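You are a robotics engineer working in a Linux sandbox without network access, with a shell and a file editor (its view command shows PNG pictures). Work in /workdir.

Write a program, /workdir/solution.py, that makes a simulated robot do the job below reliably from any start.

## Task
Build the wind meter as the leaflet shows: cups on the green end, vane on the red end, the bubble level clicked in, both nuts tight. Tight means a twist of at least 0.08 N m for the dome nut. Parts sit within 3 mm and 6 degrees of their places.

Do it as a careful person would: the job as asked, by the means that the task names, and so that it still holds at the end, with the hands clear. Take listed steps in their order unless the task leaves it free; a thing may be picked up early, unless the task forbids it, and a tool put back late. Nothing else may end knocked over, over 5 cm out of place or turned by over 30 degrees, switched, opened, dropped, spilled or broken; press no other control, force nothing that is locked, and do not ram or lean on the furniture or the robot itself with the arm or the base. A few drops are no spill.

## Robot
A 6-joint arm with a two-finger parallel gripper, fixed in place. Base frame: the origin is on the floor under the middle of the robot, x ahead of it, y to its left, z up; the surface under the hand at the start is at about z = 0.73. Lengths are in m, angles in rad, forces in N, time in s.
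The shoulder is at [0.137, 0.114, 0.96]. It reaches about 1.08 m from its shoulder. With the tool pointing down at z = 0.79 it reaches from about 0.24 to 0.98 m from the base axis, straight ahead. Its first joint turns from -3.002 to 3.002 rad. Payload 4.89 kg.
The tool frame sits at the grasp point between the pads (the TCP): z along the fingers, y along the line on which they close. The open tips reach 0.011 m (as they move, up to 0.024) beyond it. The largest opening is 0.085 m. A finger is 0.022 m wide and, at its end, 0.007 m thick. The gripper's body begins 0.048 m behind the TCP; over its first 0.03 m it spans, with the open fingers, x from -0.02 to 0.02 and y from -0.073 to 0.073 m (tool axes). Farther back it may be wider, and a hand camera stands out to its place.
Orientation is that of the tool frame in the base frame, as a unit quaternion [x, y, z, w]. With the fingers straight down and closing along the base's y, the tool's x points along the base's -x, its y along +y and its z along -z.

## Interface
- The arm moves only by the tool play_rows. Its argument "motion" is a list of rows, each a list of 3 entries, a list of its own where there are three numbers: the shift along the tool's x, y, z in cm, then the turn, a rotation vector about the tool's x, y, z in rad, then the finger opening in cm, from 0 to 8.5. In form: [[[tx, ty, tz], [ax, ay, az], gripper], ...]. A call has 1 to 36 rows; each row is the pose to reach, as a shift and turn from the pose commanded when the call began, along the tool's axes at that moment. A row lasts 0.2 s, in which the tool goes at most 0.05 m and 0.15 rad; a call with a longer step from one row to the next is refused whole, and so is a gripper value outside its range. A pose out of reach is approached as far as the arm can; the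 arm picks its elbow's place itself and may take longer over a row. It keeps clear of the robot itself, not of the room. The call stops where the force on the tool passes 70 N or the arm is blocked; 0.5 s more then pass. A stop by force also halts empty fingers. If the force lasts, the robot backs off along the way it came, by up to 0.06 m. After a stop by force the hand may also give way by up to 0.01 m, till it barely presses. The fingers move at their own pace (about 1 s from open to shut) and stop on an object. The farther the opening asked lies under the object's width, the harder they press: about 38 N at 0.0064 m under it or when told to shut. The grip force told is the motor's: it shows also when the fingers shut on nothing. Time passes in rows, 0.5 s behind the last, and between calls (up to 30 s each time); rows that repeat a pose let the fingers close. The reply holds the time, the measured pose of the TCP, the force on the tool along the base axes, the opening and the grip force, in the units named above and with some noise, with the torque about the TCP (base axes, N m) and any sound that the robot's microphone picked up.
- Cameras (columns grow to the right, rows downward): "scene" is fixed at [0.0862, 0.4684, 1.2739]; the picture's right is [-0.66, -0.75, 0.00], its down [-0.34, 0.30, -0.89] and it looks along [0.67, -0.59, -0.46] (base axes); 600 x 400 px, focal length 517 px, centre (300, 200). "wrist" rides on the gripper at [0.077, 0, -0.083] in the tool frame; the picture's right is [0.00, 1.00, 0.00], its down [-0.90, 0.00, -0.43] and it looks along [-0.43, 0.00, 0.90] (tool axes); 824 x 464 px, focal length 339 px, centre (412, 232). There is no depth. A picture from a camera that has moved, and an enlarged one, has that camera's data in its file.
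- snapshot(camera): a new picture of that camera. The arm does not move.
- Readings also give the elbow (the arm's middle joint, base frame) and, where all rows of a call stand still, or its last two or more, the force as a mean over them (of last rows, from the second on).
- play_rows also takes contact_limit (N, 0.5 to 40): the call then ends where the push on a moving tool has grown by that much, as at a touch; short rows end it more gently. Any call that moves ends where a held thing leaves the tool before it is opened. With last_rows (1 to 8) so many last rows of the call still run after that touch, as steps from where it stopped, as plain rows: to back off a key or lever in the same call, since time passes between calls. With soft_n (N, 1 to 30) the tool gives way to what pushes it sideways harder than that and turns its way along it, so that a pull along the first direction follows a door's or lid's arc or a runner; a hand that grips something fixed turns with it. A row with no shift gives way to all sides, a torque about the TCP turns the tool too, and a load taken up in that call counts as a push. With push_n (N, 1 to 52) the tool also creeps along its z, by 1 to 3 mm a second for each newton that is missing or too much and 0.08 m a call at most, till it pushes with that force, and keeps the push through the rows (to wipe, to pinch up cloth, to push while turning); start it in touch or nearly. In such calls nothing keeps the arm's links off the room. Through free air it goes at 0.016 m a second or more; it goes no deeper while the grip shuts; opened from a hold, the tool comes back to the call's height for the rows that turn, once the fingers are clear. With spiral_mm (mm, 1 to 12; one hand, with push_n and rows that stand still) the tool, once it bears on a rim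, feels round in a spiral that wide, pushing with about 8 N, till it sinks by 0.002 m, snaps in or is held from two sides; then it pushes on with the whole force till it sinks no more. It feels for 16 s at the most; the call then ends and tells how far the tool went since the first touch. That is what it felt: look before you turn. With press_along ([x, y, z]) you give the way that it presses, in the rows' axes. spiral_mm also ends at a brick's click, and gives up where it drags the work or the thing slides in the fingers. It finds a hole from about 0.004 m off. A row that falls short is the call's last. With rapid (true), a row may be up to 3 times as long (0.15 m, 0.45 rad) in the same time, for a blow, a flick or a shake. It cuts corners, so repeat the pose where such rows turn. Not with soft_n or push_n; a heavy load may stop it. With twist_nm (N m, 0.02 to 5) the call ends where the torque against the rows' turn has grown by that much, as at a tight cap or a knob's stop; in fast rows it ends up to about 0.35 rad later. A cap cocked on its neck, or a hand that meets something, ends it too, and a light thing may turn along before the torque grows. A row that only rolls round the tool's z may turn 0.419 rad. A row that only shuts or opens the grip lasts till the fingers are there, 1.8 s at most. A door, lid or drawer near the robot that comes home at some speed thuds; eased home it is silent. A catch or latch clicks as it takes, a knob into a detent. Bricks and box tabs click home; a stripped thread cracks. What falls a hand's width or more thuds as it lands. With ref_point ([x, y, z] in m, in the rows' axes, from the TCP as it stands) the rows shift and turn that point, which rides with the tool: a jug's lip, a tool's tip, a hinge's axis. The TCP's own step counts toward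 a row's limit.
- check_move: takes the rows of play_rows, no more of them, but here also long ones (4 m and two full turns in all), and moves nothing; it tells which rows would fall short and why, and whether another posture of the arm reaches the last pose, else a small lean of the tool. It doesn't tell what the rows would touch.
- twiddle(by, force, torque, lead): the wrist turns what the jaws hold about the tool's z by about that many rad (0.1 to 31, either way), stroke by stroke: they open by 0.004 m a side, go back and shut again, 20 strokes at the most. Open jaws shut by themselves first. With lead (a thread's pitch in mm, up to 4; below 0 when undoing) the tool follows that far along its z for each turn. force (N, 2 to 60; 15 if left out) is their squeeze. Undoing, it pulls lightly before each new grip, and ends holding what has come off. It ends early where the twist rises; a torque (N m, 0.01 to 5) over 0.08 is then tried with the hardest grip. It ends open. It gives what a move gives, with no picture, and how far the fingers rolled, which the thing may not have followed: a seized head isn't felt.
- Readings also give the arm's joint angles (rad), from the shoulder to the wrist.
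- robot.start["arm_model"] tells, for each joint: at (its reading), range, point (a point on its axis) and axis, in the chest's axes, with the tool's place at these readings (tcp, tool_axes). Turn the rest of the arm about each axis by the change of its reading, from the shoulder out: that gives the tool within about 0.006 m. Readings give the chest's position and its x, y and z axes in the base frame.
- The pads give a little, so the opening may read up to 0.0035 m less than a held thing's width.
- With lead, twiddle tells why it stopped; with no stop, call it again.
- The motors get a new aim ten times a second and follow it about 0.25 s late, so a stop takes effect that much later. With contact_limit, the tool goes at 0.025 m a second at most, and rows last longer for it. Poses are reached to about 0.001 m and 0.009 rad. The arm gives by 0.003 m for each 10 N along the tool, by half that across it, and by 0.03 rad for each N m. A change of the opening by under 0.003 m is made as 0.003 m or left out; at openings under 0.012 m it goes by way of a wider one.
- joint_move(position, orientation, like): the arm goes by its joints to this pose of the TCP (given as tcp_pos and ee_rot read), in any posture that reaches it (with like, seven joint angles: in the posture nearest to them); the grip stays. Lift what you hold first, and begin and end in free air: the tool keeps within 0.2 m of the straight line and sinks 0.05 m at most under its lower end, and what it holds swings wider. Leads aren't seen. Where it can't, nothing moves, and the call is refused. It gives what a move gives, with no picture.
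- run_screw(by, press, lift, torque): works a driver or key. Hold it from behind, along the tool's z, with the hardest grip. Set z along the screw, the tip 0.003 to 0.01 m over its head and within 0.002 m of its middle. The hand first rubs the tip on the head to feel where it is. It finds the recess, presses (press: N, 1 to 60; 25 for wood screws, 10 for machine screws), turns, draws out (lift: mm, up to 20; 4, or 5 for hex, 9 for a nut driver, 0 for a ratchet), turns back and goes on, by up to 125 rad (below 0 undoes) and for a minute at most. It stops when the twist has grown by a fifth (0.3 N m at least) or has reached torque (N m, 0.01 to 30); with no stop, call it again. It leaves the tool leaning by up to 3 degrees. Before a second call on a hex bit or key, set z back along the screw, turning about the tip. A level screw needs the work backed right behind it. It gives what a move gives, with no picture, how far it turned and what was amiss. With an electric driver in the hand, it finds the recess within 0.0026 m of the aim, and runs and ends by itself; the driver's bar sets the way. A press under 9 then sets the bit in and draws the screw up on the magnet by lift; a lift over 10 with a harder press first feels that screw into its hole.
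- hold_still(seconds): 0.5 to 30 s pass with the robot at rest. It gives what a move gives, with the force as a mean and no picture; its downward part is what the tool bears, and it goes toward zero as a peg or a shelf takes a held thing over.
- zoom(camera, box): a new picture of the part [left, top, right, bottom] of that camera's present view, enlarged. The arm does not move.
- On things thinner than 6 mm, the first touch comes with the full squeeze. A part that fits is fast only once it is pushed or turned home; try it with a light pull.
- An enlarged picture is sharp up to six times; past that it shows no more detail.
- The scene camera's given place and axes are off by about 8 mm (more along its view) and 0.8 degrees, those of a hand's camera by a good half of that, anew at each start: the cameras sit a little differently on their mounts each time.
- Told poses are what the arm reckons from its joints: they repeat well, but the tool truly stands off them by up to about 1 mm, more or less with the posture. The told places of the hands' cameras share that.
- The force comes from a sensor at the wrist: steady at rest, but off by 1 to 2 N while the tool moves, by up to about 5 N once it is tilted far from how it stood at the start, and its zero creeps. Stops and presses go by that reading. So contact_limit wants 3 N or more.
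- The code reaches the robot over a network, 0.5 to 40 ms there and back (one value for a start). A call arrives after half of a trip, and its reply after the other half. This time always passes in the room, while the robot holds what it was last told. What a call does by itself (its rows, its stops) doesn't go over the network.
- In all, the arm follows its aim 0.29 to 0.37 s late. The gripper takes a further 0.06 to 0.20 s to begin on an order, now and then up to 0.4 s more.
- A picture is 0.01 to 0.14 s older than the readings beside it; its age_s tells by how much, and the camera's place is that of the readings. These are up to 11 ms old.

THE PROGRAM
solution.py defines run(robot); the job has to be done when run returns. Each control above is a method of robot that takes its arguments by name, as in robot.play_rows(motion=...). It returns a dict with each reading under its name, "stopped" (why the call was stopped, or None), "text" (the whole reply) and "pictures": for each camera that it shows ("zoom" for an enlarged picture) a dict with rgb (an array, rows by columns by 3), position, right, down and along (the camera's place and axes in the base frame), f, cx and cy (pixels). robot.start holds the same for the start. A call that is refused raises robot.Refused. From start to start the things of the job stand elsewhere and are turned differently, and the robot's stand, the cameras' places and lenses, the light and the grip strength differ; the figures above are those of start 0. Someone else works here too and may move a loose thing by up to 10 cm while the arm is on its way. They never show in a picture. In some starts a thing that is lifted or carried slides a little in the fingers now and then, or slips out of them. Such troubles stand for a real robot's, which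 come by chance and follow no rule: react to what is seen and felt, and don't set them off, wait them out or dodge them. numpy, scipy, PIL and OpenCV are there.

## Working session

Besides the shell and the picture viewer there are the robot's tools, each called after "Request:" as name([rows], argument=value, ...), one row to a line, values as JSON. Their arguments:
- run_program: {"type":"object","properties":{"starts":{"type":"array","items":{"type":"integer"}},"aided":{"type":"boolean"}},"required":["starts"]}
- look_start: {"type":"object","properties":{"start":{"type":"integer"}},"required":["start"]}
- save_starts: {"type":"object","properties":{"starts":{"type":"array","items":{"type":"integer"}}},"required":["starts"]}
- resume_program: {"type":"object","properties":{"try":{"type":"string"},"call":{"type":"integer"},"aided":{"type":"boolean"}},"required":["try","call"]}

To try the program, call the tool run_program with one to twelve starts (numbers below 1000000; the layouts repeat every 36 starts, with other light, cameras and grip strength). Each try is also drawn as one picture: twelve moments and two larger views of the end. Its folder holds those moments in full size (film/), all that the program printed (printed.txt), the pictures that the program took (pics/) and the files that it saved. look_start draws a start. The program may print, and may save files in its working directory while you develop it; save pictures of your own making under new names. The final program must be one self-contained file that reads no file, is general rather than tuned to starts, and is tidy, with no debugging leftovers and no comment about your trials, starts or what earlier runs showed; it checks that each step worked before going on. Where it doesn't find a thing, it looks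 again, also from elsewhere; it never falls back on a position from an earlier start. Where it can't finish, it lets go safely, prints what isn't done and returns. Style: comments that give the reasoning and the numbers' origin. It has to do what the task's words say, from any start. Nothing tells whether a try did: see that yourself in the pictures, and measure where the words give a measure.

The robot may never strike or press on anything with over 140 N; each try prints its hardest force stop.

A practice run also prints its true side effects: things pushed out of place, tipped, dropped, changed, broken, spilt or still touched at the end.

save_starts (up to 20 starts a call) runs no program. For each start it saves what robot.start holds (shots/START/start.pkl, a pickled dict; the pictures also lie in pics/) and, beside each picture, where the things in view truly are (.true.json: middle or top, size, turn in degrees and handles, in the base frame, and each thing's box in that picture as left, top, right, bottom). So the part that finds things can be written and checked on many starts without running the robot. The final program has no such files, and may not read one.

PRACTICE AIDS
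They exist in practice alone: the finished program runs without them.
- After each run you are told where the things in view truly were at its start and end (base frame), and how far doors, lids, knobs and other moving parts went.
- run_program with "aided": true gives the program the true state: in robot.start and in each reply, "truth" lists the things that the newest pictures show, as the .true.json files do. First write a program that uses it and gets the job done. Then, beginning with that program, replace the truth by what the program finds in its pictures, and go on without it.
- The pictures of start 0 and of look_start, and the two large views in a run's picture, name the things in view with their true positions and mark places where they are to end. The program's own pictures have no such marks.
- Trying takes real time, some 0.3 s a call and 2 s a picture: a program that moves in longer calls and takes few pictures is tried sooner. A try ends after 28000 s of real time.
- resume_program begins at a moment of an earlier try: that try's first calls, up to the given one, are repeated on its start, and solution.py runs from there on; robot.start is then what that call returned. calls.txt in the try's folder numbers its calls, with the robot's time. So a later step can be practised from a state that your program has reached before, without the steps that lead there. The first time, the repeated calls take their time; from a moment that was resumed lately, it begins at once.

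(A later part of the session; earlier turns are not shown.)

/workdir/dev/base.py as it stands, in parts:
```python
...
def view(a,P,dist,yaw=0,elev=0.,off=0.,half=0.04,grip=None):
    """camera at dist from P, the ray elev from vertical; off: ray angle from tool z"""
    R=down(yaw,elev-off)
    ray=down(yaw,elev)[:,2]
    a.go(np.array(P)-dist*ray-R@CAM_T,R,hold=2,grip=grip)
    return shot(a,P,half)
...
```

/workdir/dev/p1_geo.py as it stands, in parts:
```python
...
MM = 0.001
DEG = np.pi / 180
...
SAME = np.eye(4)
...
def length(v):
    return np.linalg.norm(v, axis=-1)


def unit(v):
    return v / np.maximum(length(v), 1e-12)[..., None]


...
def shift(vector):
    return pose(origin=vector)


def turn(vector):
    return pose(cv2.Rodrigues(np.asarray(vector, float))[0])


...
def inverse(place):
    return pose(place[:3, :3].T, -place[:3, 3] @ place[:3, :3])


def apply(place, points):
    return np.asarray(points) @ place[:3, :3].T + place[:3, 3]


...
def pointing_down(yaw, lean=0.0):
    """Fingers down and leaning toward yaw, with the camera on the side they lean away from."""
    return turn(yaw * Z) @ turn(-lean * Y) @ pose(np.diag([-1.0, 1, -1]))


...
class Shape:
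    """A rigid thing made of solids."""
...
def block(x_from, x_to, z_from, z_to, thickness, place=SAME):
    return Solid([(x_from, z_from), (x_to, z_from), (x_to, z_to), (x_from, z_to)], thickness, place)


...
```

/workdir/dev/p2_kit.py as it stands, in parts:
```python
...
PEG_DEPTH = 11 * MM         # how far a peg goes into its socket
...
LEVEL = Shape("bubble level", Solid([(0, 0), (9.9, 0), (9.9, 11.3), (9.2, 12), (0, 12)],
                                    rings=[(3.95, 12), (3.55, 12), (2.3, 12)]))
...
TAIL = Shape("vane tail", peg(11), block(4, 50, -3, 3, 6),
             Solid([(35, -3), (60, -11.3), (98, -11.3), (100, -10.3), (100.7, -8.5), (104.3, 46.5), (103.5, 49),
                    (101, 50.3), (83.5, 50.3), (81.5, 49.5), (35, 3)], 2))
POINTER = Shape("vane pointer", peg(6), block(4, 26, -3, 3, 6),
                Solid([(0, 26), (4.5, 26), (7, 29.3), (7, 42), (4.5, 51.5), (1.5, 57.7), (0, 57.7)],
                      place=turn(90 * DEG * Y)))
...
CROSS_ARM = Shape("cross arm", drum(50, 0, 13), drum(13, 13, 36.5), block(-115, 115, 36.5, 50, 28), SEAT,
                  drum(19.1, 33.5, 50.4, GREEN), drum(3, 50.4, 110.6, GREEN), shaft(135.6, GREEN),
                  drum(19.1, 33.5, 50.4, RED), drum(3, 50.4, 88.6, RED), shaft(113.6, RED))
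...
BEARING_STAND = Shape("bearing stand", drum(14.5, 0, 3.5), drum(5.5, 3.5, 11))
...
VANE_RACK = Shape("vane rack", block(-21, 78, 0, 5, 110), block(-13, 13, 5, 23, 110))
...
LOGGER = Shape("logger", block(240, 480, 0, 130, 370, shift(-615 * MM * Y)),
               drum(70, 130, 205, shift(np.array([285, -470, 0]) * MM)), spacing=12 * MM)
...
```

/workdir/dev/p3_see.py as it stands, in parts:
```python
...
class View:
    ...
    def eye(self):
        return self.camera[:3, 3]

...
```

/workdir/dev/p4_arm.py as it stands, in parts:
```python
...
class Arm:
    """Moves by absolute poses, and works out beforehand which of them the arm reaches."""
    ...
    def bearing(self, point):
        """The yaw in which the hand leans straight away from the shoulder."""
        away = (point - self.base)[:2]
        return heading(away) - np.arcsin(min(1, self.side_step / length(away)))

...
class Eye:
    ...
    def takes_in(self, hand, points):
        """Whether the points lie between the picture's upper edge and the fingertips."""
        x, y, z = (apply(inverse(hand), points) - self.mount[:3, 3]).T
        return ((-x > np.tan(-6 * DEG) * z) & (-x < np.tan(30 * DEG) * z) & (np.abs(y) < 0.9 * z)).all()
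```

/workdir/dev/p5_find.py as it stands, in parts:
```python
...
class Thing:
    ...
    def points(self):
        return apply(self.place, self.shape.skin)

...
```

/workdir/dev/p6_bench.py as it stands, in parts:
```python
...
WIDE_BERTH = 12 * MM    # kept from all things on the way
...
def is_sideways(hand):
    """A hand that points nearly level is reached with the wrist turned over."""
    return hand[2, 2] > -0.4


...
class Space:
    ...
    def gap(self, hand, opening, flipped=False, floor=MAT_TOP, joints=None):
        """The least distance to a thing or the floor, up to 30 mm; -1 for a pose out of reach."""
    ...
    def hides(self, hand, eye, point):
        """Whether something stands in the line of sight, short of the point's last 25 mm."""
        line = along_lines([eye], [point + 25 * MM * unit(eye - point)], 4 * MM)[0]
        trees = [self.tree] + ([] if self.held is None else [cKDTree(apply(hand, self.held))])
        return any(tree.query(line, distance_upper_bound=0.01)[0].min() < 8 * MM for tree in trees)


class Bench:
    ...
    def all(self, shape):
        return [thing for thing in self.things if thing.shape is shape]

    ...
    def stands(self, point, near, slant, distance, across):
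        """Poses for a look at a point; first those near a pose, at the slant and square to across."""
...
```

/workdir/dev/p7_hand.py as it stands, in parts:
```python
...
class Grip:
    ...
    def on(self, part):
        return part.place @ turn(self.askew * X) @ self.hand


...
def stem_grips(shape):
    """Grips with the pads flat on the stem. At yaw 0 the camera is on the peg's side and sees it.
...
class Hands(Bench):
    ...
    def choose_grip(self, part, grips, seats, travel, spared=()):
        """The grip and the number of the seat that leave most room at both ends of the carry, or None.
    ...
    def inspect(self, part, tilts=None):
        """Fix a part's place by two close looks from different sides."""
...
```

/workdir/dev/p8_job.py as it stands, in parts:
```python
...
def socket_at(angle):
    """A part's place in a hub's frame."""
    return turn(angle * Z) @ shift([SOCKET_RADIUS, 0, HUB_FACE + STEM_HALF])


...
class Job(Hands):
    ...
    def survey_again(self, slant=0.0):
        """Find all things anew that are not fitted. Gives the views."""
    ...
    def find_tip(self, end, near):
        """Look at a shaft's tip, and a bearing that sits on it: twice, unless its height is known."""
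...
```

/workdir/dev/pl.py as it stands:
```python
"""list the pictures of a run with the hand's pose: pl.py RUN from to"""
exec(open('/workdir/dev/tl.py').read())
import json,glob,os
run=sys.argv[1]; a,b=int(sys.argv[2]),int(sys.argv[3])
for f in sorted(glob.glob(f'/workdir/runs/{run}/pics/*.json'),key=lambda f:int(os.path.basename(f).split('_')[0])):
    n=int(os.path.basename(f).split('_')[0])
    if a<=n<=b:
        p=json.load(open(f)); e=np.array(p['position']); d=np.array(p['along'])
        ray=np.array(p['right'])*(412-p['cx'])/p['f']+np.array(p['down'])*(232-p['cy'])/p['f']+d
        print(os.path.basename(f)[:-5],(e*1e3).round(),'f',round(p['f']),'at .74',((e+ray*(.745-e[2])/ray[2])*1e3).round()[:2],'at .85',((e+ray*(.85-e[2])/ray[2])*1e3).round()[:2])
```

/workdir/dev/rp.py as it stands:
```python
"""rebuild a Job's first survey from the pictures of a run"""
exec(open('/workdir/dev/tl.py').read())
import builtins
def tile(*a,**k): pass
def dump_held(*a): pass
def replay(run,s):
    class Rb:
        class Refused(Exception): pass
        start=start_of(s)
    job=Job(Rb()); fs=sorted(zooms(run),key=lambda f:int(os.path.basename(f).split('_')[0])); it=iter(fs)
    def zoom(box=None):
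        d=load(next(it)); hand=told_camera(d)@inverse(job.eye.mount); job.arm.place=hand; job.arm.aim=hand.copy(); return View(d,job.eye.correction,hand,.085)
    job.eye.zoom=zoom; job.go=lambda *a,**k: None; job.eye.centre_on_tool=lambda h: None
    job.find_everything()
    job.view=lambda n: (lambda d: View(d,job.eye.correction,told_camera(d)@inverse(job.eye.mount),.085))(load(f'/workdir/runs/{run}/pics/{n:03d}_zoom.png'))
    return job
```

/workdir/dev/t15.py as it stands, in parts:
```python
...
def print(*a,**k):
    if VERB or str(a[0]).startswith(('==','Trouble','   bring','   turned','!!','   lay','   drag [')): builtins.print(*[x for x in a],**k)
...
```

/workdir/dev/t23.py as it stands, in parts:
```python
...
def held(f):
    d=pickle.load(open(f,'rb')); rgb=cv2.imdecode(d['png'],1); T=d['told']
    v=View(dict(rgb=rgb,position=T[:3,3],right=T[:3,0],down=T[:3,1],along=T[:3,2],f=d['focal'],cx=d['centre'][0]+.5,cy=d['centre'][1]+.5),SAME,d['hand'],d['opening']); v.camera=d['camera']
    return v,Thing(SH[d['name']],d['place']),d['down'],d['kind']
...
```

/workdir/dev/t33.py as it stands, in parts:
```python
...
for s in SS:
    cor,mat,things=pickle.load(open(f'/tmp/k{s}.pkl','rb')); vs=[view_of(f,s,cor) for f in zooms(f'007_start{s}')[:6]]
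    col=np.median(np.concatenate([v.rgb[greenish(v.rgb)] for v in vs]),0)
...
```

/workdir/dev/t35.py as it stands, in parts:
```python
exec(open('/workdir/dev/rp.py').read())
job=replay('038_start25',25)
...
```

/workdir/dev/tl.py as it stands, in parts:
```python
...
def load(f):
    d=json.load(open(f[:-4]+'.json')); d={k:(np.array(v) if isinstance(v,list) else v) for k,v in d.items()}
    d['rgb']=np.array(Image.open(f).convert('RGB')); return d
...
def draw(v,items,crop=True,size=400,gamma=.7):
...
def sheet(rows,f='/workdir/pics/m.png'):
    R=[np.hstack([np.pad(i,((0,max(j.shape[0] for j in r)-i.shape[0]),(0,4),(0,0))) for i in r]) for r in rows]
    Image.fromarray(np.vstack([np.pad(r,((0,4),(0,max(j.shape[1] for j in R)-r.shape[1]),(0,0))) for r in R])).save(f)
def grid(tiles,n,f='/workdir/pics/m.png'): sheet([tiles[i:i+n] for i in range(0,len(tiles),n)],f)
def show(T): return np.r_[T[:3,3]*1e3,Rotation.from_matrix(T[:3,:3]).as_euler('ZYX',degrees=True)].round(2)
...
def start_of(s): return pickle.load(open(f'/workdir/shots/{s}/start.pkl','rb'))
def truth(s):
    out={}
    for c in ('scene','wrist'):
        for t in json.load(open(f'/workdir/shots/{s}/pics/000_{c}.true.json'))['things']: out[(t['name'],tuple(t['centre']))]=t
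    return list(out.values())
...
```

View /tmp/a.png

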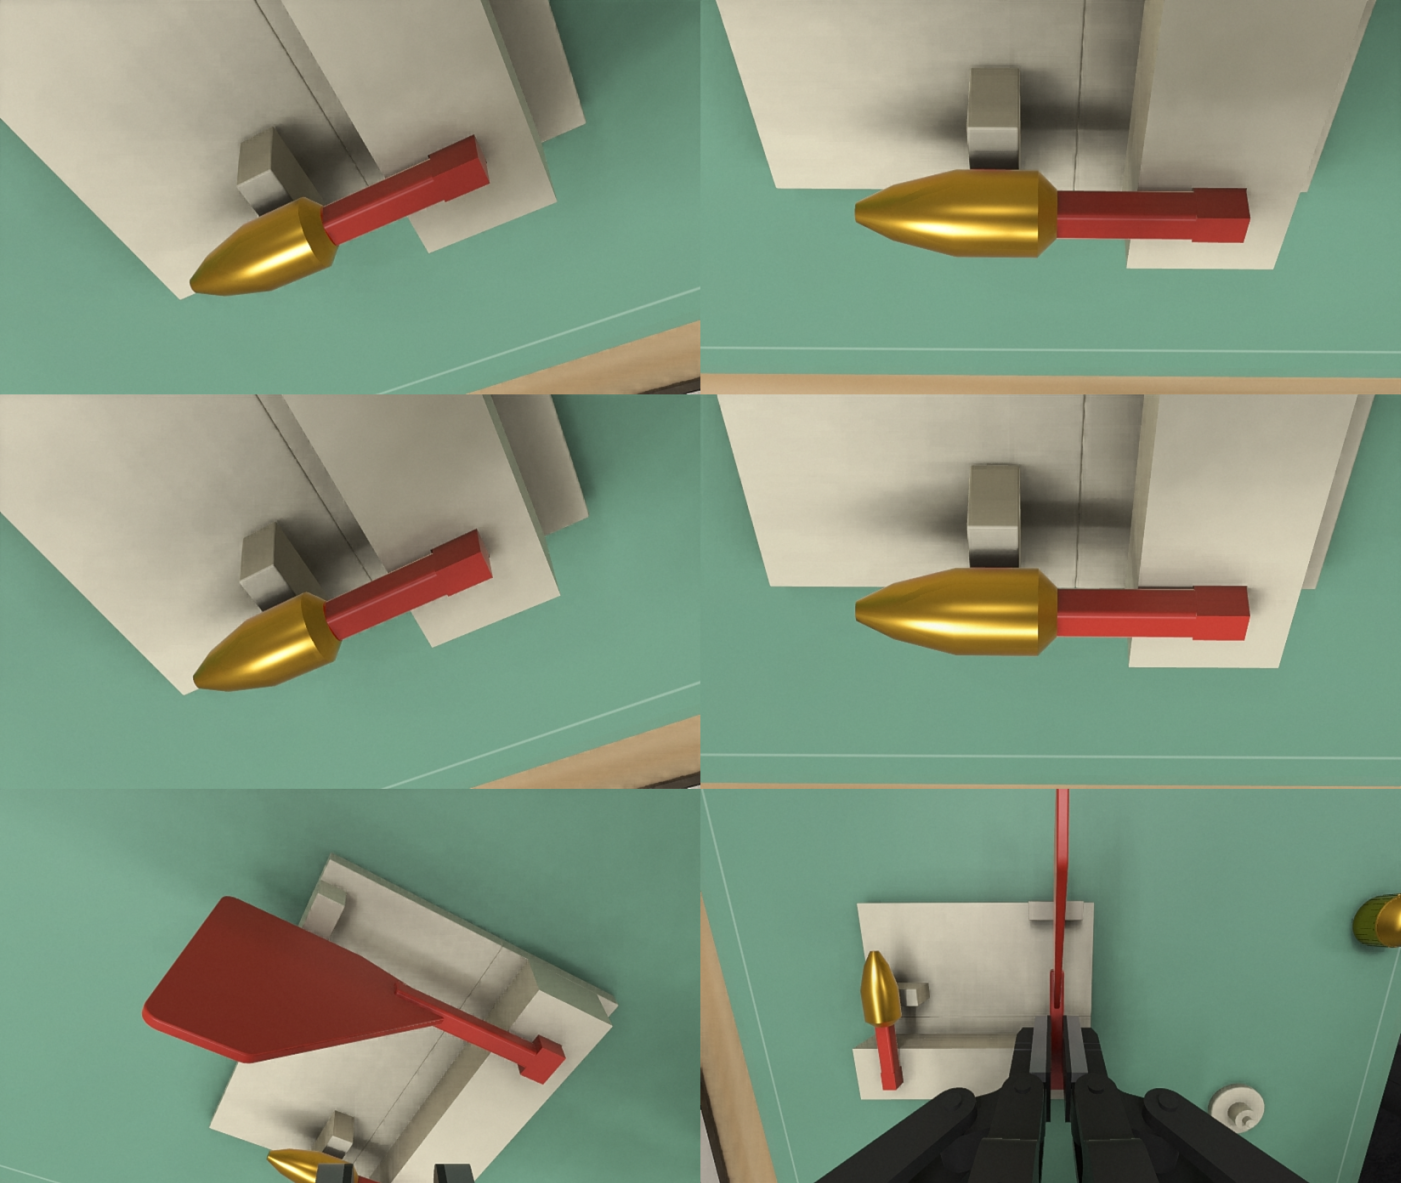

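```bash
cd /workdir/dev; cat t15.py; sed -n 30,60p tl.py; cat > t36.py <<'EOF'
exec(open('/workdir/dev/rp.py').read())
job=replay('041_start26',26)
print(show(job.mat),[(t.shape.name,show(t.place)[:4].tolist()) for t in job.things if t.shape in (VANE_RACK,POINTER,TAIL,CROSS_ARM)])
p=job.all(POINTER)[0]; job.things=[t for t in job.things if t.shape is not TAIL]
for ns in ((619,621),(631,633)):
    it=iter(ns); job.look_at=lambda *a,**k: job.view(next(it))
    job.inspect(p)
    hub=shift([.908,.011,.8205])@turn(-32*DEG*Z)
    g=job.choose_grip(p,stem_grips(POINTER),[(hub@socket_at(0),0)],2*PEG_DEPTH)
    print(g and (g[0].width,show(g[0].on(p)),np.degrees(np.arccos(-g[0].on(p)[2,2]))))
rack=job.all(VANE_RACK)[0]; print('pointer in rack',show(inverse(rack.place)@p.place))
R=Shape('r',block(33,41,5,19.5,22,shift(37.5*MM*Y)),block(70,78,5,15,22,shift(-37.5*MM*Y)),*VANE_RACK.solids)
grid([draw(job.view(n),[(R,rack.place)],size=640) for n in (631,633,536,541)],2,'/tmp/a.png')
EOF
python t36.py 2>&1 | cut -c1-260
```

```text
"""offline smoke test of the planning: perfect robot, stubbed vision"""
exec(open('/workdir/dev/tl.py').read())
import re,traceback,builtins
VERB='-v' in sys.argv
def print(*a,**k):
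    if VERB or str(a[0]).startswith(('==','Trouble','   bring','   turned','!!','   lay','   drag [')): builtins.print(*[x for x in a],**k)
def tile(*a,**k): pass
def dump_held(*a): pass
def locate(views,shape,place,*a,**k): return place,.9
def fit(views,shape,place,*a,**k): return place,.9
search=fit
def rate_places(views,shape,places,*a,**k):
    r=np.zeros(len(places)); r[len(places)//2 if shape is not NUT else 7]=1; return r
class Fake:
    class Refused(Exception): pass
    def __init__(s,n):
        s.start=start_of(n); s.P=pose(Rotation.from_quat(s.start['ee_rot']).as_matrix(),s.start['tcp_pos']); s.flip=False; s.w=.085; s.cmd=.085; s.n=0; s.t=0; s.pics=0
        s.mount=inverse(s.P)@told_camera(s.start['pictures']['wrist']); s.j=np.array(s.start['joint angles']); s.tw=0
    def reply(s,**k):
        s.n+=1
        return dict(dict(tcp_pos=s.P[:3,3].copy(),ee_rot=Rotation.from_matrix(s.P[:3,:3]).as_quat(),ft_force=[0,0,0],grip_width=s.w,text='snap',stopped=None),**{'joint angles':s.j},**k)
    def setp(s,P):
        s.P=P; j=s.arm.solve(P,s.flip)
        if j is None: print('!! out of reach',show(P),s.flip)
        else:
            if np.abs(j-s.j[s.arm.real]).max()>1 and not s.jump: print('!! joint jump',j,s.j[s.arm.real])
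            s.j=s.j.copy(); s.j[s.arm.real]=j
        s.jump=False
    jump=False
    def play_rows(s,motion,**k):
        P0=s.P; last=SAME; assert len(motion)<=36
        for t,a,g in motion:
            M=pose(turn(a)[:3,:3],np.array(t)/100); d=inverse(last)@M; last=M
            assert length(d[:3,3])<=.05 and length(turn_vector(d))<=.15,show(d); assert 0<=g<=8.5
            s.setp(P0@M); s.t+=.2
        g/=100; s.t+=.6
        if abs(g-s.cmd)>1e-6:
            s.w=max(g+.007,.006)-(.001 if g==0 else 0) if g<s.cmd and length(last[:3,3])<1e-6 else g; s.cmd=g
        return s.reply()
    def zoom(s,camera,box):
        C=s.P@s.mount; s.pics+=1; s.n+=1
        return dict(pictures=dict(zoom=dict(rgb=np.zeros((20,30,3),np.uint8),position=C[:3,3],right=C[:3,0],down=C[:3,1],along=C[:3,2],f=339,cx=15,cy=10)))
    def joint_move(s,position,orientation,like):
        s.flip=like[s.arm.real[4]]<0; s.jump=True; s.setp(pose(Rotation.from_quat(orientation).as_matrix(),position)); return s.reply()
    def twiddle(s,**k):
        s.tw+=1; s.w=s.cmd=.032; return s.reply(**{'fingers rolled':19,'stopped':None if s.tw%2 else 'twist'})
for n in [int(a) for a in sys.argv[1:] if a[0]!='-']:
    rb=Fake(n); job=Job(rb); rb.arm=job.arm; cor,job.mat,things=pickle.load(open(f'/tmp/k{n}.pkl','rb'))
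    job.things=[Thing(SH[a],b) for a,b in things]
    job.things += [Thing(BEARING_STAND, raised(t.place, -ORIGIN_HEIGHT[BEARING])) for t in job.all(BEARING)]
    for t in job.things:
        if t.shape in PEGGED and job.holders(t): t.place=shift([*t.place[:2,3],.7645])@turn(heading(t.place[:3,0])*Z)
    for end in job.ends: end.tip = apply(job.cross_arm.place @ end.offset, end.top * Z)
    job.survey_again=lambda s=0: job.overview(s)
    def drag(part,job=job):
        Hands.drag_clear(job,part); part.place=shift((job.arm.place[:3,3]-apply(part.place,BOWL))*(1,1,0))@part.place
    job.drag_clear=drag
    job.lower=lambda seat,*a,job=job: job.arm.move(job.hand_for(seat))
    def bh(end,job=job,st={}):
        Job.bearing_height(job,end); st[id(end)]=st.get(id(end),0)+1; return [.036,.003,0][min(st[id(end)],3)-1]
    job.bearing_height=bh
    job.overview(); t0=time.time(); print('==',n,[round(np.degrees(np.arctan2(t.place[2,1],t.place[2,2]))) for t in job.all(CUP)])
    try:
        for st in job.steps()[1:]:
            t1=time.time(); job.attempt(*st[1:]); print('#',st[0],rb.n,round(rb.t),round(time.time()-t1,1))
            if time.time()-t1>15: print('!! slow',st[0],round(time.time()-t1))
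        job.withdraw()
    except Exception: print('!!',st[0],traceback.format_exc()[-700:])
    print('== calls',rb.n,'pics',rb.pics,'t',round(rb.t),'cpu',round(time.time()-t0))
        P,W=v.outline(sh,T,700)
        if len(P)<8: continue
        px=v.pixel_size(T[:3,3]); _,_,off,st=v.steps_across(apply(T,P),W@T[:3,:3].T,8)
        s.append((st**2/(st**2+FAINT**2)*np.exp(-.5*(off/max(.8,sig/px))**2)).max(1).mean())
    return np.mean(s)
def tune(make,dims,sets,sl,steps=(.5,.25,.12)):
    dims=dict(dims); Ts=[T for vs,T in sets]
    def ev(d,refit):
        sh=make(**d); tot=0; out=[]
        for (vs,_),T in zip(sets,Ts):
            if refit: T,_=fit(vs,sh,T,sl,reach=.6*MM)
            out.append(T); tot+=sharp(vs,sh,T)
        return tot/len(sets),out
    for st in steps:
        best,Ts=ev(dims,True)
        for k in dims:
            for sg in (1,-1):
                while True:
                    d=dict(dims);d[k]+=sg*st; s,t=ev(d,REFIT)
                    if s>best+1e-4: best,dims,Ts=s,d,t
                    else: break
    print(make(**dims).name,round(best,3),{k:round(v,2) for k,v in dims.items()},[show(T) for T in Ts][:2]); return dims,Ts
REFIT=True
at=lambda x,y,z=.738,a=0: shift([x,y,z])@turn(a*DEG*Z)
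class R_: pass
def start_of(s): return pickle.load(open(f'/workdir/shots/{s}/start.pkl','rb'))
def truth(s):
    out={}
    for c in ('scene','wrist'):
        for t in json.load(open(f'/workdir/shots/{s}/pics/000_{c}.true.json'))['things']: out[(t['name'],tuple(t['centre']))]=t
    return list(out.values())
   stock 23 [('dome nut', np.float64(0.42)), ('bubble le', np.float64(0.42))]
   calibration [-2.44  3.26  2.63 -0.09 -0.11  0.25] 0.08
   stock 23 [('dome nut', np.float64(0.44)), ('bubble le', np.float64(0.43))]
[ 896.   -121.28  738.      0.01    0.      0.  ] [('cross arm', [929.21, -109.02, 738.05, 103.43]), ('vane rack', [943.16, -339.37, 738.06, -89.75]), ('vane pointer', [980.78, -339.86, 764.49, -89.87]), ('vane tail', [905.91, -339.49, 764.48, -89.89])]
   seen vane pointer 0.57 [ 980.5  -340.18  764.76  -90.04    0.02   -0.12] moved [ 0.32 -0.28  0.27 -0.16  0.02 -0.12]
   grip 5.3 [ 31.79  -5.65  21.07 177.39   9.66 164.78] 0
(0.014, array([ 974.88, -371.97,  785.83,   87.37,    9.65,  164.9 ]), np.float64(17.85504397982013))
   seen vane pointer 0.57 [ 980.49 -340.03  765.06  -89.99    0.15   -0.02] moved [-0.15 -0.02  0.3   0.04  0.13  0.1 ]
   grip 5.3 [ 31.79  -5.65  21.07 177.39   9.66 164.78] 0
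(0.014, array([ 974.86, -371.87,  786.05,   87.4 ,    9.51,  164.81]), np.float64(17.86303018566687))
pointer in rack [ 0.81 37.33 27.   -0.24  0.15 -0.02]
```

View /tmp/a.png

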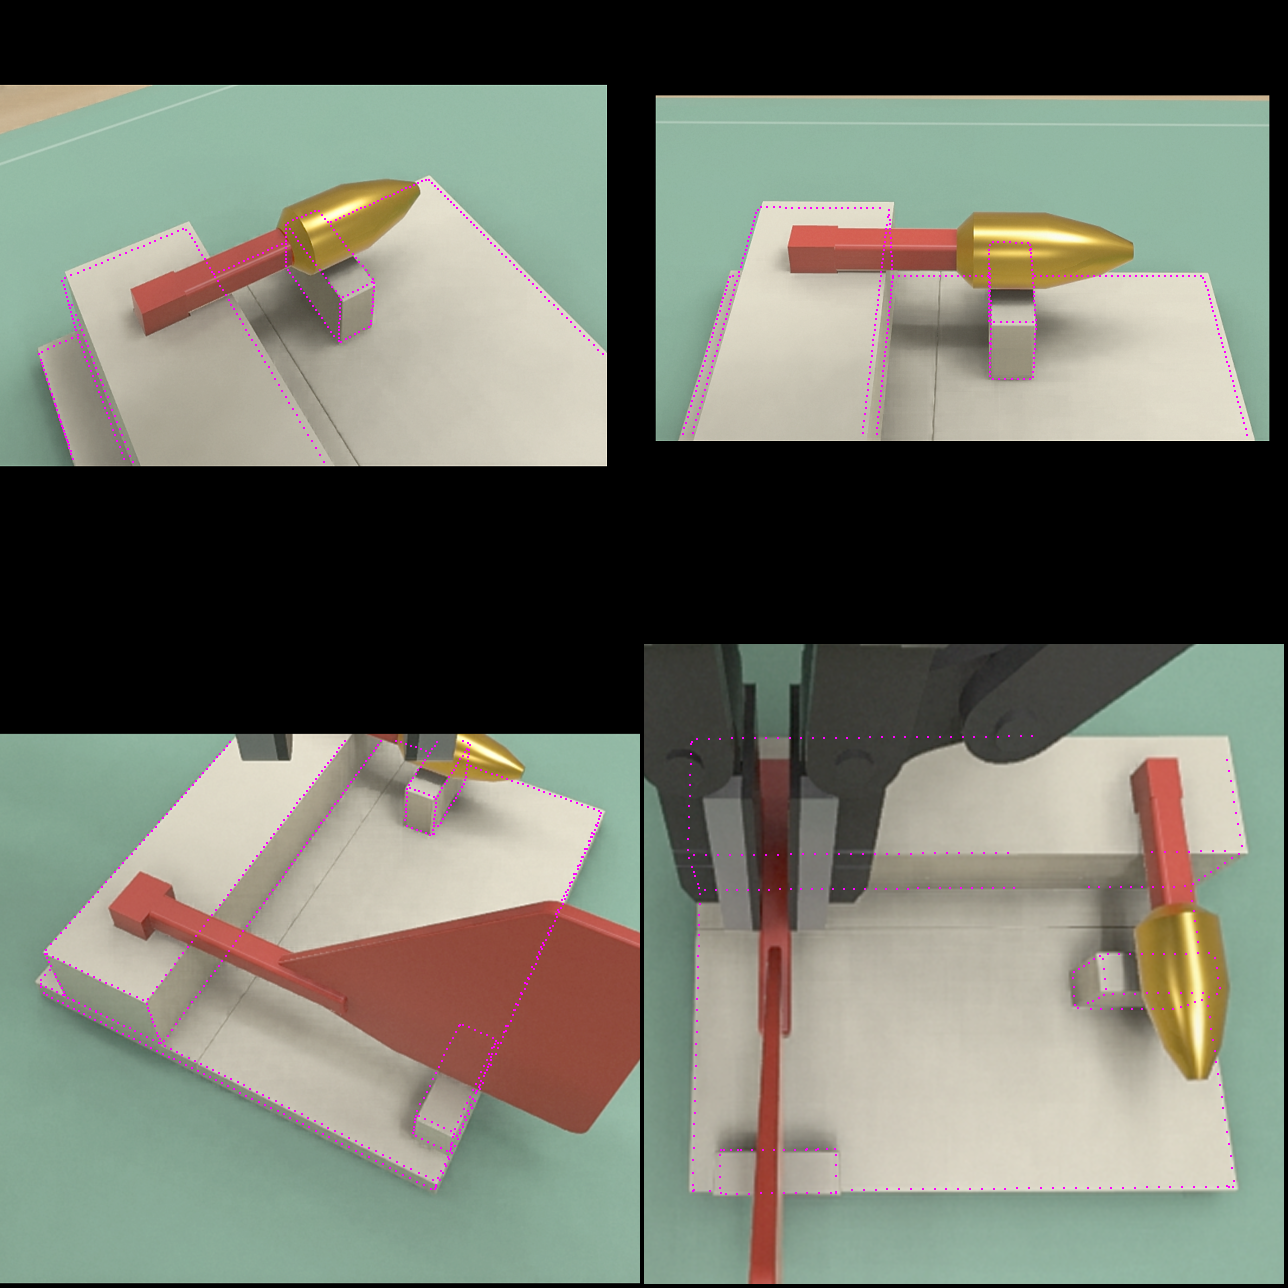

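```bash
cd /workdir/dev; ls /tmp/k*.pkl | tr '\n' ' '; grep -n "SH=" *.py | head -3; cat > t37.py <<'EOF'
exec(open('/workdir/dev/rp.py').read())
import builtins
for run,s in [a.split(':') for a in sys.argv[1:]]:
    job=replay(run,int(s))
    pickle.dump((job.eye.correction,job.mat,[(t.shape.name,t.place) for t in job.things if t.shape not in (BEARING_STAND,LOGGER)]),open(f'/tmp/k{s}.pkl','wb'))
EOF
ls ../runs | tail -14 | tr '\n' ' '
(python t37.py 041_start26:26 038_start22:22 038_start24:24 >/dev/null &  python t37.py 041_start27:27 038_start23:23 038_start25:25 > /dev/null; wait)
python - <<'EOF'
exec(open('/workdir/dev/tl.py').read())
for f in sorted(glob.glob('/tmp/k*.pkl'),key=lambda f:int(''.join(c for c in f if c.isdigit()) or 0)):
    try: cor,mat,th=pickle.load(open(f,'rb'))
    except Exception as e: print(f,e); continue
    d=dict(th); n=int(''.join(c for c in f if c.isdigit())); a=Arm(type('R',(),dict(start=start_of(n))))
    print(n,show(mat)[[0,1,3]].round(),'base',(a.base*1e3).round(),'ptr in rack',show(inverse(d['vane rack'])@d['vane pointer'])[:2].round() if 'vane pointer' in d else None,'arm',show(inverse(mat)@d['cross arm'])[[0,1,3]].round(),'vr',show(inverse(mat)@d['vane rack'])[[0,1,3]].round())
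EOF
```

```text
/tmp/k1.pkl /tmp/k12.pkl /tmp/k16.pkl /tmp/k3.pkl /tmp/k4.pkl /tmp/k5.pkl /tmp/k6.pkl /tmp/k7.pkl /tmp/k8.pkl /tmp/k9.pkl tl.py:66:SH={v.name:v for v in list(globals().values()) if isinstance(v,Shape)}
032_start20 032_start21 034_start18 035_start18 036_start18 037_start18 038_start22 038_start23 038_start24 038_start25 040_start23 040_start25 041_start26 041_start27 1 [798. -28.  -0.] base [ 60.   0. 960.] ptr in rack [ 0. 37.] arm [ 20.  -0. -90.] vr [  45. -215.  -90.]
3 [854. -21.   0.] base [ 60.  -0. 960.] ptr in rack [ 1. 38.] arm [ 60.  37. -55.] vr [  43. -215.  -90.]
4 [744.  22.   0.] base [ 60.   0. 960.] ptr in rack [ 0. 37.] arm [ 21.  -0. -90.] vr [  45. -215.  -90.]
5 [ 800. -174.   -0.] base [ 60.   0. 960.] ptr in rack [ 0. 37.] arm [ 19.  -1. -90.] vr [  45. -216.  -90.]
6 [472. 510.  45.] base [ 60.   0. 960.] ptr in rack [ 1. 39.] arm [ 19.   1. -90.] vr [  43. -215.  -90.]
7 [798. -76.   0.] base [ 60.   0. 960.] ptr in rack [ 0. 38.] arm [ 20.  -0. -90.] vr [  45. -215.  -90.]
8 [807. -66.   0.] base [ 60.   0. 960.] ptr in rack [ 0. 38.] arm [ 33.  18. -99.] vr [  40. -216.  -90.]
9 [ 361. -616.  -46.] base [ 60.   0. 960.] ptr in rack [ 1. 38.] arm [ 21.  -1. -90.] vr [  44. -215.  -90.]
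12 [861.  29.   0.] base [ 60.   0. 960.] ptr in rack [ 0. 37.] arm [ 47. -31. 126.] vr [  33. -215.  -90.]
16 [766. -66.   0.] base [ 60.  -0. 960.] ptr in rack [ 0. 36.] arm [ 21.  -2. -90.] vr [  45. -219.  -89.]
22 [744.  28.   0.] base [ 60.   0. 960.] ptr in rack [ 1. 38.] arm [ 23.  -3. -90.] vr [  47. -217.  -90.]
23 [747. -23.   0.] base [ 60.   0. 960.] ptr in rack [ 0. 37.] arm [15. 30. 82.] vr [  45. -217.  -90.]
24 [ 753. -172.   -0.] base [ 60.   0. 960.] ptr in rack [ 0. 38.] arm [ 14.  -4. -90.] vr [  40. -218.  -90.]
25 [ 690. -125.    0.] base [ 60.   0. 960.] ptr in rack [ 0. 37.] arm [ 28.  -0. -90.] vr [  53. -215.  -90.]
26 [ 896. -121.    0.] base [ 60.   0. 960.] ptr in rack [ 1. 38.] arm [ 33.  12. 103.] vr [  47. -218.  -90.]
27 [ 749. -173.   -0.] base [ 60.  -0. 960.] ptr in rack [ 0. 38.] arm [ 19.  -2. -90.] vr [  44. -216.  -90.]
```

```bash
cd /workdir/dev; python pl.py 041_start27 28 140 | cut -c1-110; sed -n '28,110p' ../runs/041_start27/calls.txt | awk '{printf "%s:%s:%s ", $1,$2,substr($4,1,4)} END{print ""}'
```

```text
028_zoom [678.  27. 892.] f 1247 at .74 [654.   5.] at .85 [671.  20.]
030_zoom [694.  91. 886.] f 1209 at .74 [650.   2.] at .85 [683.  68.]
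034_zoom [696. -76. 886.] f 1214 at .74 [651.  13.] at .85 [685. -53.]
036_zoom [584.  13. 886.] f 1140 at .74 [665.   6.] at .85 [604.  11.]
039_zoom [ 447. -452. 1060.] f 508 at .74 [ 650. -452.] at .85 [ 582. -452.]
041_zoom [ 448. -172. 1060.] f 508 at .74 [ 648. -174.] at .85 [ 581. -173.]
043_zoom [ 448.  107. 1059.] f 508 at .74 [650. 106.] at .85 [583. 106.]
046_zoom [ 658.  107. 1060.] f 508 at .74 [860. 105.] at .85 [793. 105.]
048_zoom [ 658. -172. 1060.] f 508 at .74 [ 859. -174.] at .85 [ 792. -174.]
050_zoom [ 657. -453. 1060.] f 508 at .74 [ 858. -455.] at .85 [ 791. -455.]
053_zoom [ 628. -458.  894.] f 1390 at .74 [ 631. -457.] at .85 [ 629. -458.]
055_zoom [ 572. -392.  867.] f 1542 at .74 [ 631. -458.] at .85 [ 581. -402.]
061_zoom [ 628. -381.  851.] f 1311 at .74 [ 630. -462.] at .85 [ 629. -381.]
064_zoom [ 768. -130.  991.] f 1966 at .74 [772.   8.] at .85 [770. -51.]
066_zoom [ 769.  -59. 1010.] f 2024 at .74 [772. -61.] at .85 [771. -60.]
069_zoom [ 699. -250.  962.] f 2016 at .74 [ 838. -326.] at .85 [ 771. -289.]
071_zoom [ 755. -283. 1017.] f 2039 at .74 [ 781. -294.] at .85 [ 771. -290.]
073_zoom [ 570. -453. 1110.] f 508 at .74 [ 651. -453.] at .85 [ 628. -453.]
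075_zoom [ 570. -173. 1110.] f 508 at .74 [ 651. -173.] at .85 [ 628. -173.]
078_zoom [ 571.  107. 1109.] f 508 at .74 [653. 107.] at .85 [629. 107.]
080_zoom [ 780.  107. 1109.] f 508 at .74 [862. 106.] at .85 [839. 106.]
082_zoom [ 780. -174. 1110.] f 508 at .74 [ 862. -174.] at .85 [ 838. -174.]
084_zoom [ 729. -454. 1095.] f 508 at .74 [ 860. -454.] at .85 [ 821. -454.]
090_zoom [ 447. -453. 1060.] f 508 at .74 [ 648. -454.] at .85 [ 581. -453.]
092_zoom [ 448. -173. 1060.] f 508 at .74 [ 650. -173.] at .85 [ 583. -173.]
094_zoom [ 448.  107. 1060.] f 508 at .74 [649. 107.] at .85 [582. 107.]
097_zoom [ 658.  106. 1060.] f 508 at .74 [859. 106.] at .85 [793. 106.]
099_zoom [ 658. -173. 1060.] f 508 at .74 [ 858. -174.] at .85 [ 791. -174.]
101_zoom [ 657. -454. 1060.] f 508 at .74 [ 858. -454.] at .85 [ 791. -454.]
104_zoom [ 648. -453. 1117.] f 508 at .74 [ 653. -454.] at .85 [ 652. -454.]
106_zoom [ 649. -173. 1118.] f 508 at .74 [ 654. -174.] at .85 [ 653. -174.]
108_zoom [ 649.  107. 1118.] f 508 at .74 [654. 106.] at .85 [653. 106.]
110_zoom [ 807.  106. 1114.] f 508 at .74 [862. 105.] at .85 [846. 105.]
112_zoom [ 806. -173. 1115.] f 508 at .74 [ 861. -175.] at .85 [ 846. -175.]
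114_zoom [ 728. -453. 1095.] f 508 at .74 [ 860. -453.] at .85 [ 821. -453.]
117_zoom [833.  88. 891.] f 2039 at .74 [ 862. -229.] at .85 [841.  -2.]
119_zoom [ 506. -453. 1091.] f 508 at .74 [ 648. -454.] at .85 [ 605. -454.]
121_zoom [ 506. -172. 1090.] f 508 at .74 [ 651. -173.] at .85 [ 607. -173.]
123_zoom [ 507.  108. 1090.] f 508 at .74 [650. 106.] at .85 [606. 107.]
125_zoom [ 717.  107. 1090.] f 508 at .74 [861. 107.] at .85 [817. 107.]
128_zoom [ 716. -173. 1090.] f 508 at .74 [ 860. -173.] at .85 [ 816. -173.]
130_zoom [ 716. -454. 1091.] f 508 at .74 [ 860. -454.] at .85 [ 816. -454.]
133_zoom [ 860. -227.  894.] f 1390 at .74 [ 861. -226.] at .85 [ 860. -227.]
135_zoom [ 782. -190.  868.] f 1543 at .74 [ 863. -227.] at .85 [ 793. -195.]
140_zoom [ 860. -150.  851.] f 1300 at .74 [ 861. -231.] at .85 [ 860. -150.]
28:79.9:play 29:79.9:zoom 30:113.5:play 31:113.5:zoom 32:116.1:play 33:116.1:zoom 34:118.9:play 35:118.9:zoom 36:121.2:play 37:121.2:zoom 38:123.8:play 39:123.8:zoom 40:126.4:play 41:126.4:zoom 42:159.7:play 43:159.7:zoom 44:161.7:play 45:161.7:zoom 46:165.1:play 47:166.0:play 48:167.9:play 49:169.6:play 50:169.6:zoom 51:170.9:play 52:175.0:play 53:175.0:zoom 54:178.3:play 55:178.3:zoom 56:180.9:play 57:180.9:zoom 58:184.2:play 59:184.2:zoom 60:186.7:play 61:186.8:zoom 62:189.3:play 63:189.3:zoom 64:192.1:play 65:192.1:zoom 66:194.3:play 67:194.3:zoom 68:197.2:play 69:197.2:zoom 70:199.8:play 71:199.8:zoom 72:232.4:play 73:233.9:play 74:234.8:play 75:238.2:play 76:238.2:zoom 77:241.0:play 78:241.0:zoom 79:243.8:play 80:243.8:zoom 81:246.1:play 82:246.1:zoom 83:248.7:play 84:248.7:zoom 85:251.3:play 86:251.3:zoom 87:283.6:play 88:283.6:zoom 89:286.4:play 90:286.4:zoom 91:289.3:play 92:289.3:zoom 93:291.5:play 94:291.5:zoom 95:295.2:play 96:295.2:zoom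 97:297.9:play 98:297.9:zoom 99:333.6:play 100:333.6:zoom 101:341.9:play 102:341.9:zoom 103:344.7:play 104:344.7:zoom 105:347.4:play 106:347.4:zoom 107:349.8:play 108:349.8:zoom 109:352.8:play 110:352.8:zoom 
```

```bash
cd /workdir/dev; cat > t38.py <<'EOF'
exec(open('/workdir/dev/rp.py').read())
job=replay('041_start27',27)
def tile(label,views,shape,place): T.extend(draw(v,[(shape,place)],size=320) for v in views)
T=[]
for end,ns in ((job.green,(64,66)),(job.red,(69,71))):
    it=iter(ns); job.look_at=lambda *a,**k: job.view(next(it))
    try: job.find_tip(end,SAME)
    except Trouble as e: print(e)
ims=[cv2.resize(job.view(n).rgb,(644,362),interpolation=cv2.INTER_AREA) for n in (69,71,82,117,128,133)]
sheet([T,ims[:2],ims[2:4],ims[4:]],'/tmp/a.png')
EOF
python t38.py | cut -c1-200
```

```text
   stock 22 []
   calibration [-1.22 -3.73  2.94 -0.28  0.04 -0.31] 0.1
   stock 22 []
   again 16 of 16 []
   tip 0.86 [768.26 -59.31 874.54] moved [-0.1494  0.304   0.8708]
   tip 0.49 [ 768.46 -289.2   852.29] moved [-0.3396  0.4147  0.626 ]
the tip of a shaft is not where it was
```

View /tmp/a.png

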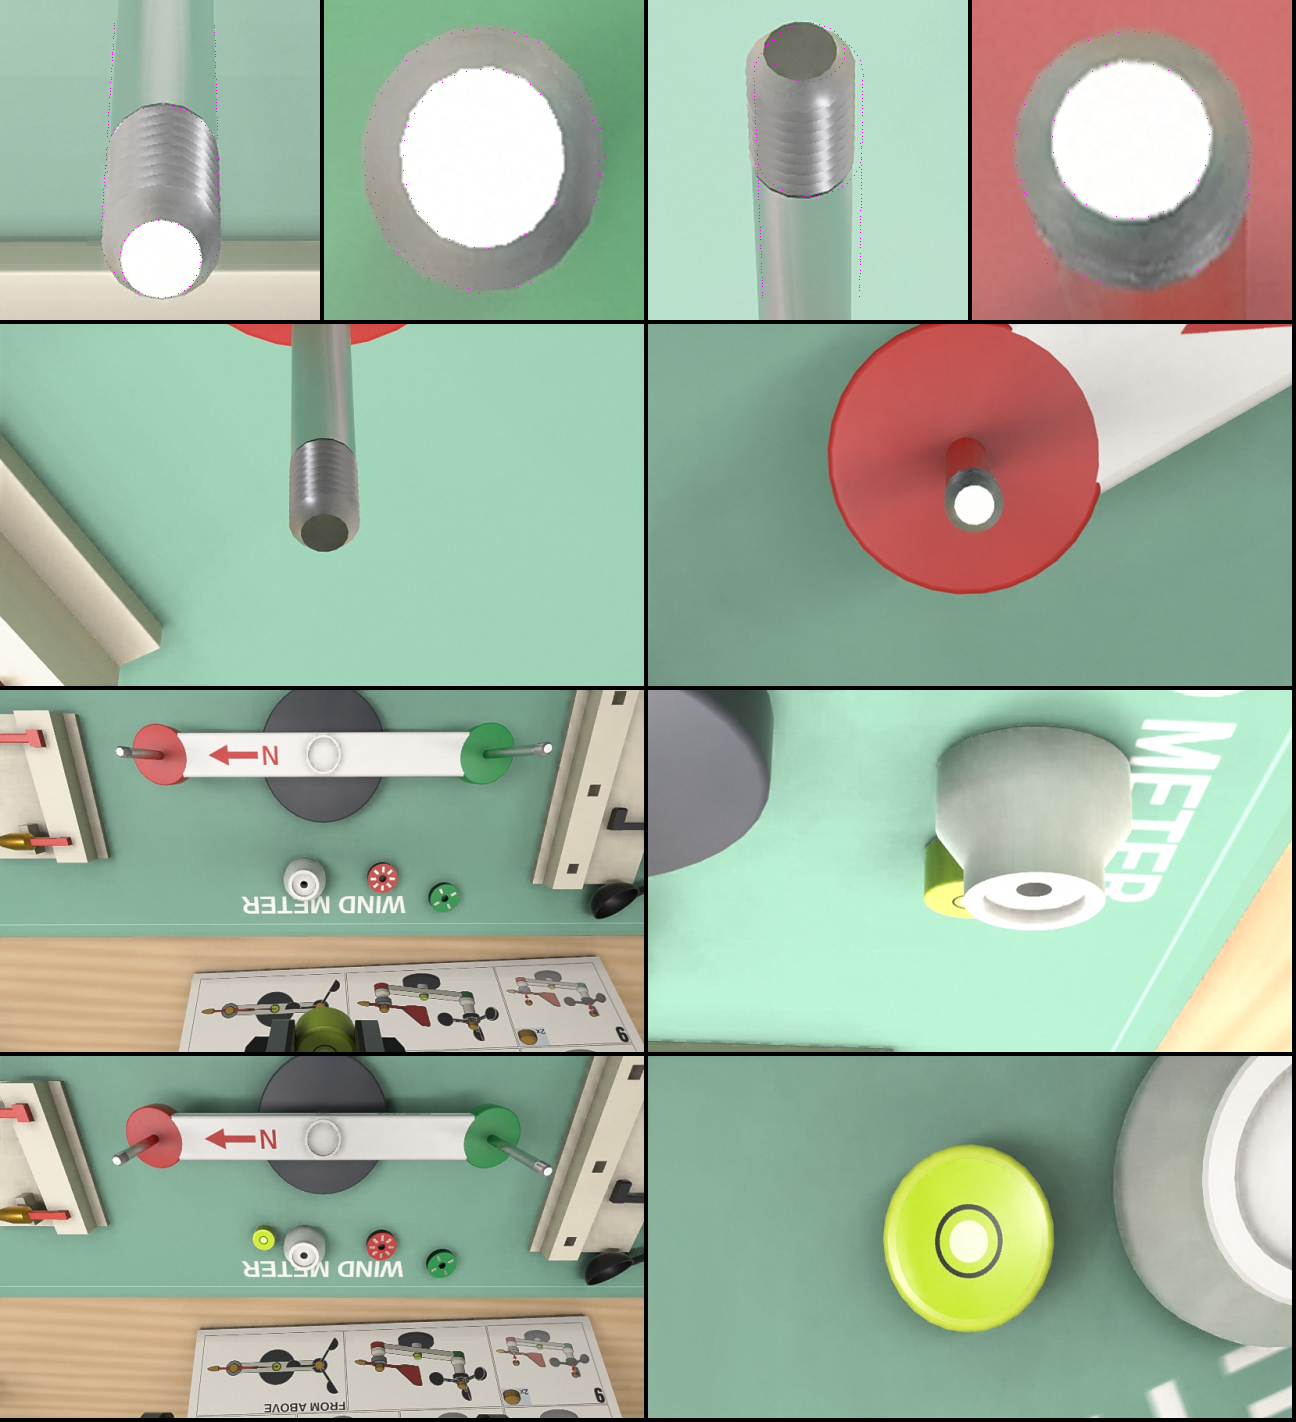

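```bash
cd /workdir/dev; cat > t39.py <<'EOF'
exec(open('/workdir/dev/rp.py').read())
job=replay('041_start27',27)
for ns in ((90,92,94,97,99,101),(104,106,108,110,112,114)):
    job.overview=lambda *a: [job.view(n) for n in ns]
    job.survey_again()
    print([(t.shape.name,round(t.score,2),show(t.place)[:3].round().tolist()) for t in job.things if length((t.middle-(.861,-.227,0))[:2])<.12])
    p=job.all(LEVEL)[0]; near=shift(p.middle+70*MM*Z)@pointing_down(job.arm.bearing(p.middle)); job.arm.width=.03
    pts=apply(p.place,LEVEL.skin); mid=(pts.min(0)+pts.max(0))/2
    space,sight=job.space(),job.space(p); import collections; c=collections.Counter()
    for h in job.stands(mid,near,0,.15,np.zeros(3))[:300]:
        c[job.eye.takes_in(h,pts),space.gap(h,.03)>=WIDE_BERTH,not sight.hides(h,apply(h,job.eye.mount[:3,3]),mid)]+=1
    print(c)
EOF
python t39.py | cut -c1-600 &
timeout 400 python t15.py 26 27 | cut -c1-200; wait
```

```text
== 26 [0, 0, 91]
   bring 0.02 [  0. -12.]
Trouble: there is no place to look at the cross arm from
Trouble: there is no place to look at the cross arm from
   turned 45.0 0.042 [0 0 0] []
   turned 24.549437837919942 0.042 [0 0 0] []
   turned -44.99999999999992 0.042 [0 0 0] []
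== calls 690 pics 174 t 910 cpu 48
== 27 [56, 92, 93]
Trouble: there is no room to take the speed sensor
Trouble: there is no room to take the speed sensor
Trouble: there is no room to take the speed sensor
Trouble: there is no room to take the speed sensor
Trouble: there is no room to take the speed sensor
Trouble: there is no room to take the speed sensor
Trouble: there is no room to take the speed sensor
Trouble: there is no room to take the speed sensor
!! put the speed sensor on Traceback (most recent call last):
  File "/workdir/dev/t15.py", line 65, in <module>
    t1=time.time(); job.attempt(*st[1:]); print('#',st[0],rb.n,round(rb.t),round(time.time()-t1,1))
                    ~~~~~~~~~~~^^^^^^^^^
  File "/workdir/dev/p8_job.py", line 734, in attempt
    raise Trouble(last)
Trouble: there is no room to take the speed sensor

== calls 154 pics 72 t 266 cpu 117
   stock 22 []
   calibration [-1.22 -3.73  2.94 -0.28  0.04 -0.31] 0.1
   stock 22 []
   again 16 of 16 []
   again 16 of 16 []
[('cross arm', np.float64(0.76), [769.0, -175.0, 738.0]), ('leaflet', np.float64(0.65), [777.0, -253.0, 730.0]), ('direction sensor', np.float64(0.82), [867.0, -120.0, 738.0]), ('short housing', np.float64(0.65), [868.0, -191.0, 738.0]), ('bubble level', np.float64(0.56), [860.0, -227.0, 738.0])]
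Counter({(np.True_, np.False_, False): 226, (np.True_, False, True): 74})
   again 15 of 16 []
[('cross arm', np.float64(0.76), [769.0, -175.0, 738.0]), ('leaflet', np.float64(0.65), [777.0, -253.0, 730.0]), ('direction sensor', np.float64(0.8), [868.0, -120.0, 738.0]), ('bubble level', np.float64(0.62), [860.0, -228.0, 738.0])]
Counter({(np.True_, np.False_, False): 225, (np.True_, False, True): 75})
```

```bash
cd /workdir/dev; python - <<'EOF'
exec(open('/workdir/dev/tl.py').read())
for f in sorted(glob.glob('/tmp/k*.pkl'),key=lambda f:int(''.join(c for c in f if c.isdigit()) or 0)):
    cor,mat,th=pickle.load(open(f,'rb')); d=dict(th); n=int(''.join(c for c in f if c.isdigit()))
    print(n,show(inverse(mat)@d['leaflet'])[[0,1,3]].round(), 'cup rack',show(inverse(mat)@d['cup rack'])[[0,1,3]].round(), [(t['name'],t['centre'],t.get('turn')) for t in truth(n) if 'leaf' in t['name'] or 'sheet' in t['name'] or 'instr' in t['name']])
print({t['name'] for t in truth(27)})
EOF
cat > t40.py <<'EOF'
src=open('/workdir/dev/t15.py').read(); i=src.index('for n in [int(a)')
exec(src[:i])
import collections
old=Bench.look_at
def look_at(s,things,points,near,slant=0.0,unlike=(),across=np.zeros(3),distance=.15):
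    try: return old(s,things,points,near,slant,unlike,across,distance)
    except Trouble:
        mid=(points.min(0)+points.max(0))/2; space,sight=s.space(),s.space(*things); c=collections.Counter(); fl=is_sideways(near)
        for h in s.stands(mid,near,slant,distance,across):
            e=apply(h,s.eye.mount[:3,3]); g=space.gap(h,s.arm.width,fl)
            c['unlike' if not all(unit(e-mid)@unit(v.eye-mid)<np.cos(22*DEG) for v in unlike) else 'frame' if not s.eye.takes_in(h,points) else 'reach' if g==-1 else 'gap' if g<WIDE_BERTH else 'hid' if sight.hides(h,e,mid) else 'ok']+=1
        builtins.print('FAIL',s.held and (s.held.shape.name,show(s.held.place)),len(unlike),c,show(near)); raise
Bench.look_at=look_at
exec(src[i:])
EOF
python t40.py 26 | cut -c1-400
```

```text
1 [ 220. -114.    3.] cup rack [ 47. 215.  90.] []
3 [222.   4.  -3.] cup rack [ 46. 215.  90.] []
4 [222.  34.   2.] cup rack [ 49. 215.  90.] []
5 [226. -62.   4.] cup rack [ 43. 214.  90.] []
6 [ 230. -102.   -3.] cup rack [ 42. 214.  90.] []
7 [214.  20.   0.] cup rack [ 48. 215.  90.] []
8 [220. -10.  -2.] cup rack [ 43. 214.  90.] []
9 [222. -24.   2.] cup rack [ 48. 214.  90.] []
12 [206. -22.   0.] cup rack [ 35. 215.  90.] []
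16 [226.  14.   1.] cup rack [ 47. 214.  90.] []
22 [220.   4.   1.] cup rack [ 51. 212.  90.] []
23 [202.  20.  -1.] cup rack [ 48. 212.  90.] []
24 [212. -74.   1.] cup rack [ 42. 211.  90.] []
25 [236. -98.   4.] cup rack [ 56. 214.  90.] []
26 [230. -22.  -3.] cup rack [ 50. 211.  90.] []
27 [ 28. -80.   0.] cup rack [ 47. 213.  90.] []
{'dome nut', 'wind cup', 'speed sensor', 'direction sensor', 'cup hub', 'short housing', 'vane tail', 'tall housing', 'vane hub', 'cross arm on its foot', 'vane pointer', 'ball bearing'}
== 26 [0, 0, 91]
   bring 0.02 [  0. -12.]
FAIL ('vane tail', array([-21.41,   0.  ,  19.13,  -0.  , -12.  , 180.  ])) 0 Counter({'reach': 420, 'hid': 389, 'frame': 372, 'gap': 79}) [907.87 -18.92 902.71 -88.57 -12.   180.  ]
Trouble: there is no place to look at the cross arm from
FAIL ('vane tail', array([-21.41,   0.  ,  19.13,  -0.  , -12.  , 180.  ])) 0 Counter({'reach': 420, 'hid': 389, 'frame': 372, 'gap': 79}) [907.87 -18.92 902.71 -88.57 -12.   180.  ]
Trouble: there is no place to look at the cross arm from
   turned 45.0 0.042 [0 0 0] []
   turned 24.549437837919942 0.042 [0 0 0] []
   turned -44.99999999999992 0.042 [0 0 0] []
== calls 690 pics 174 t 910 cpu 48
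```

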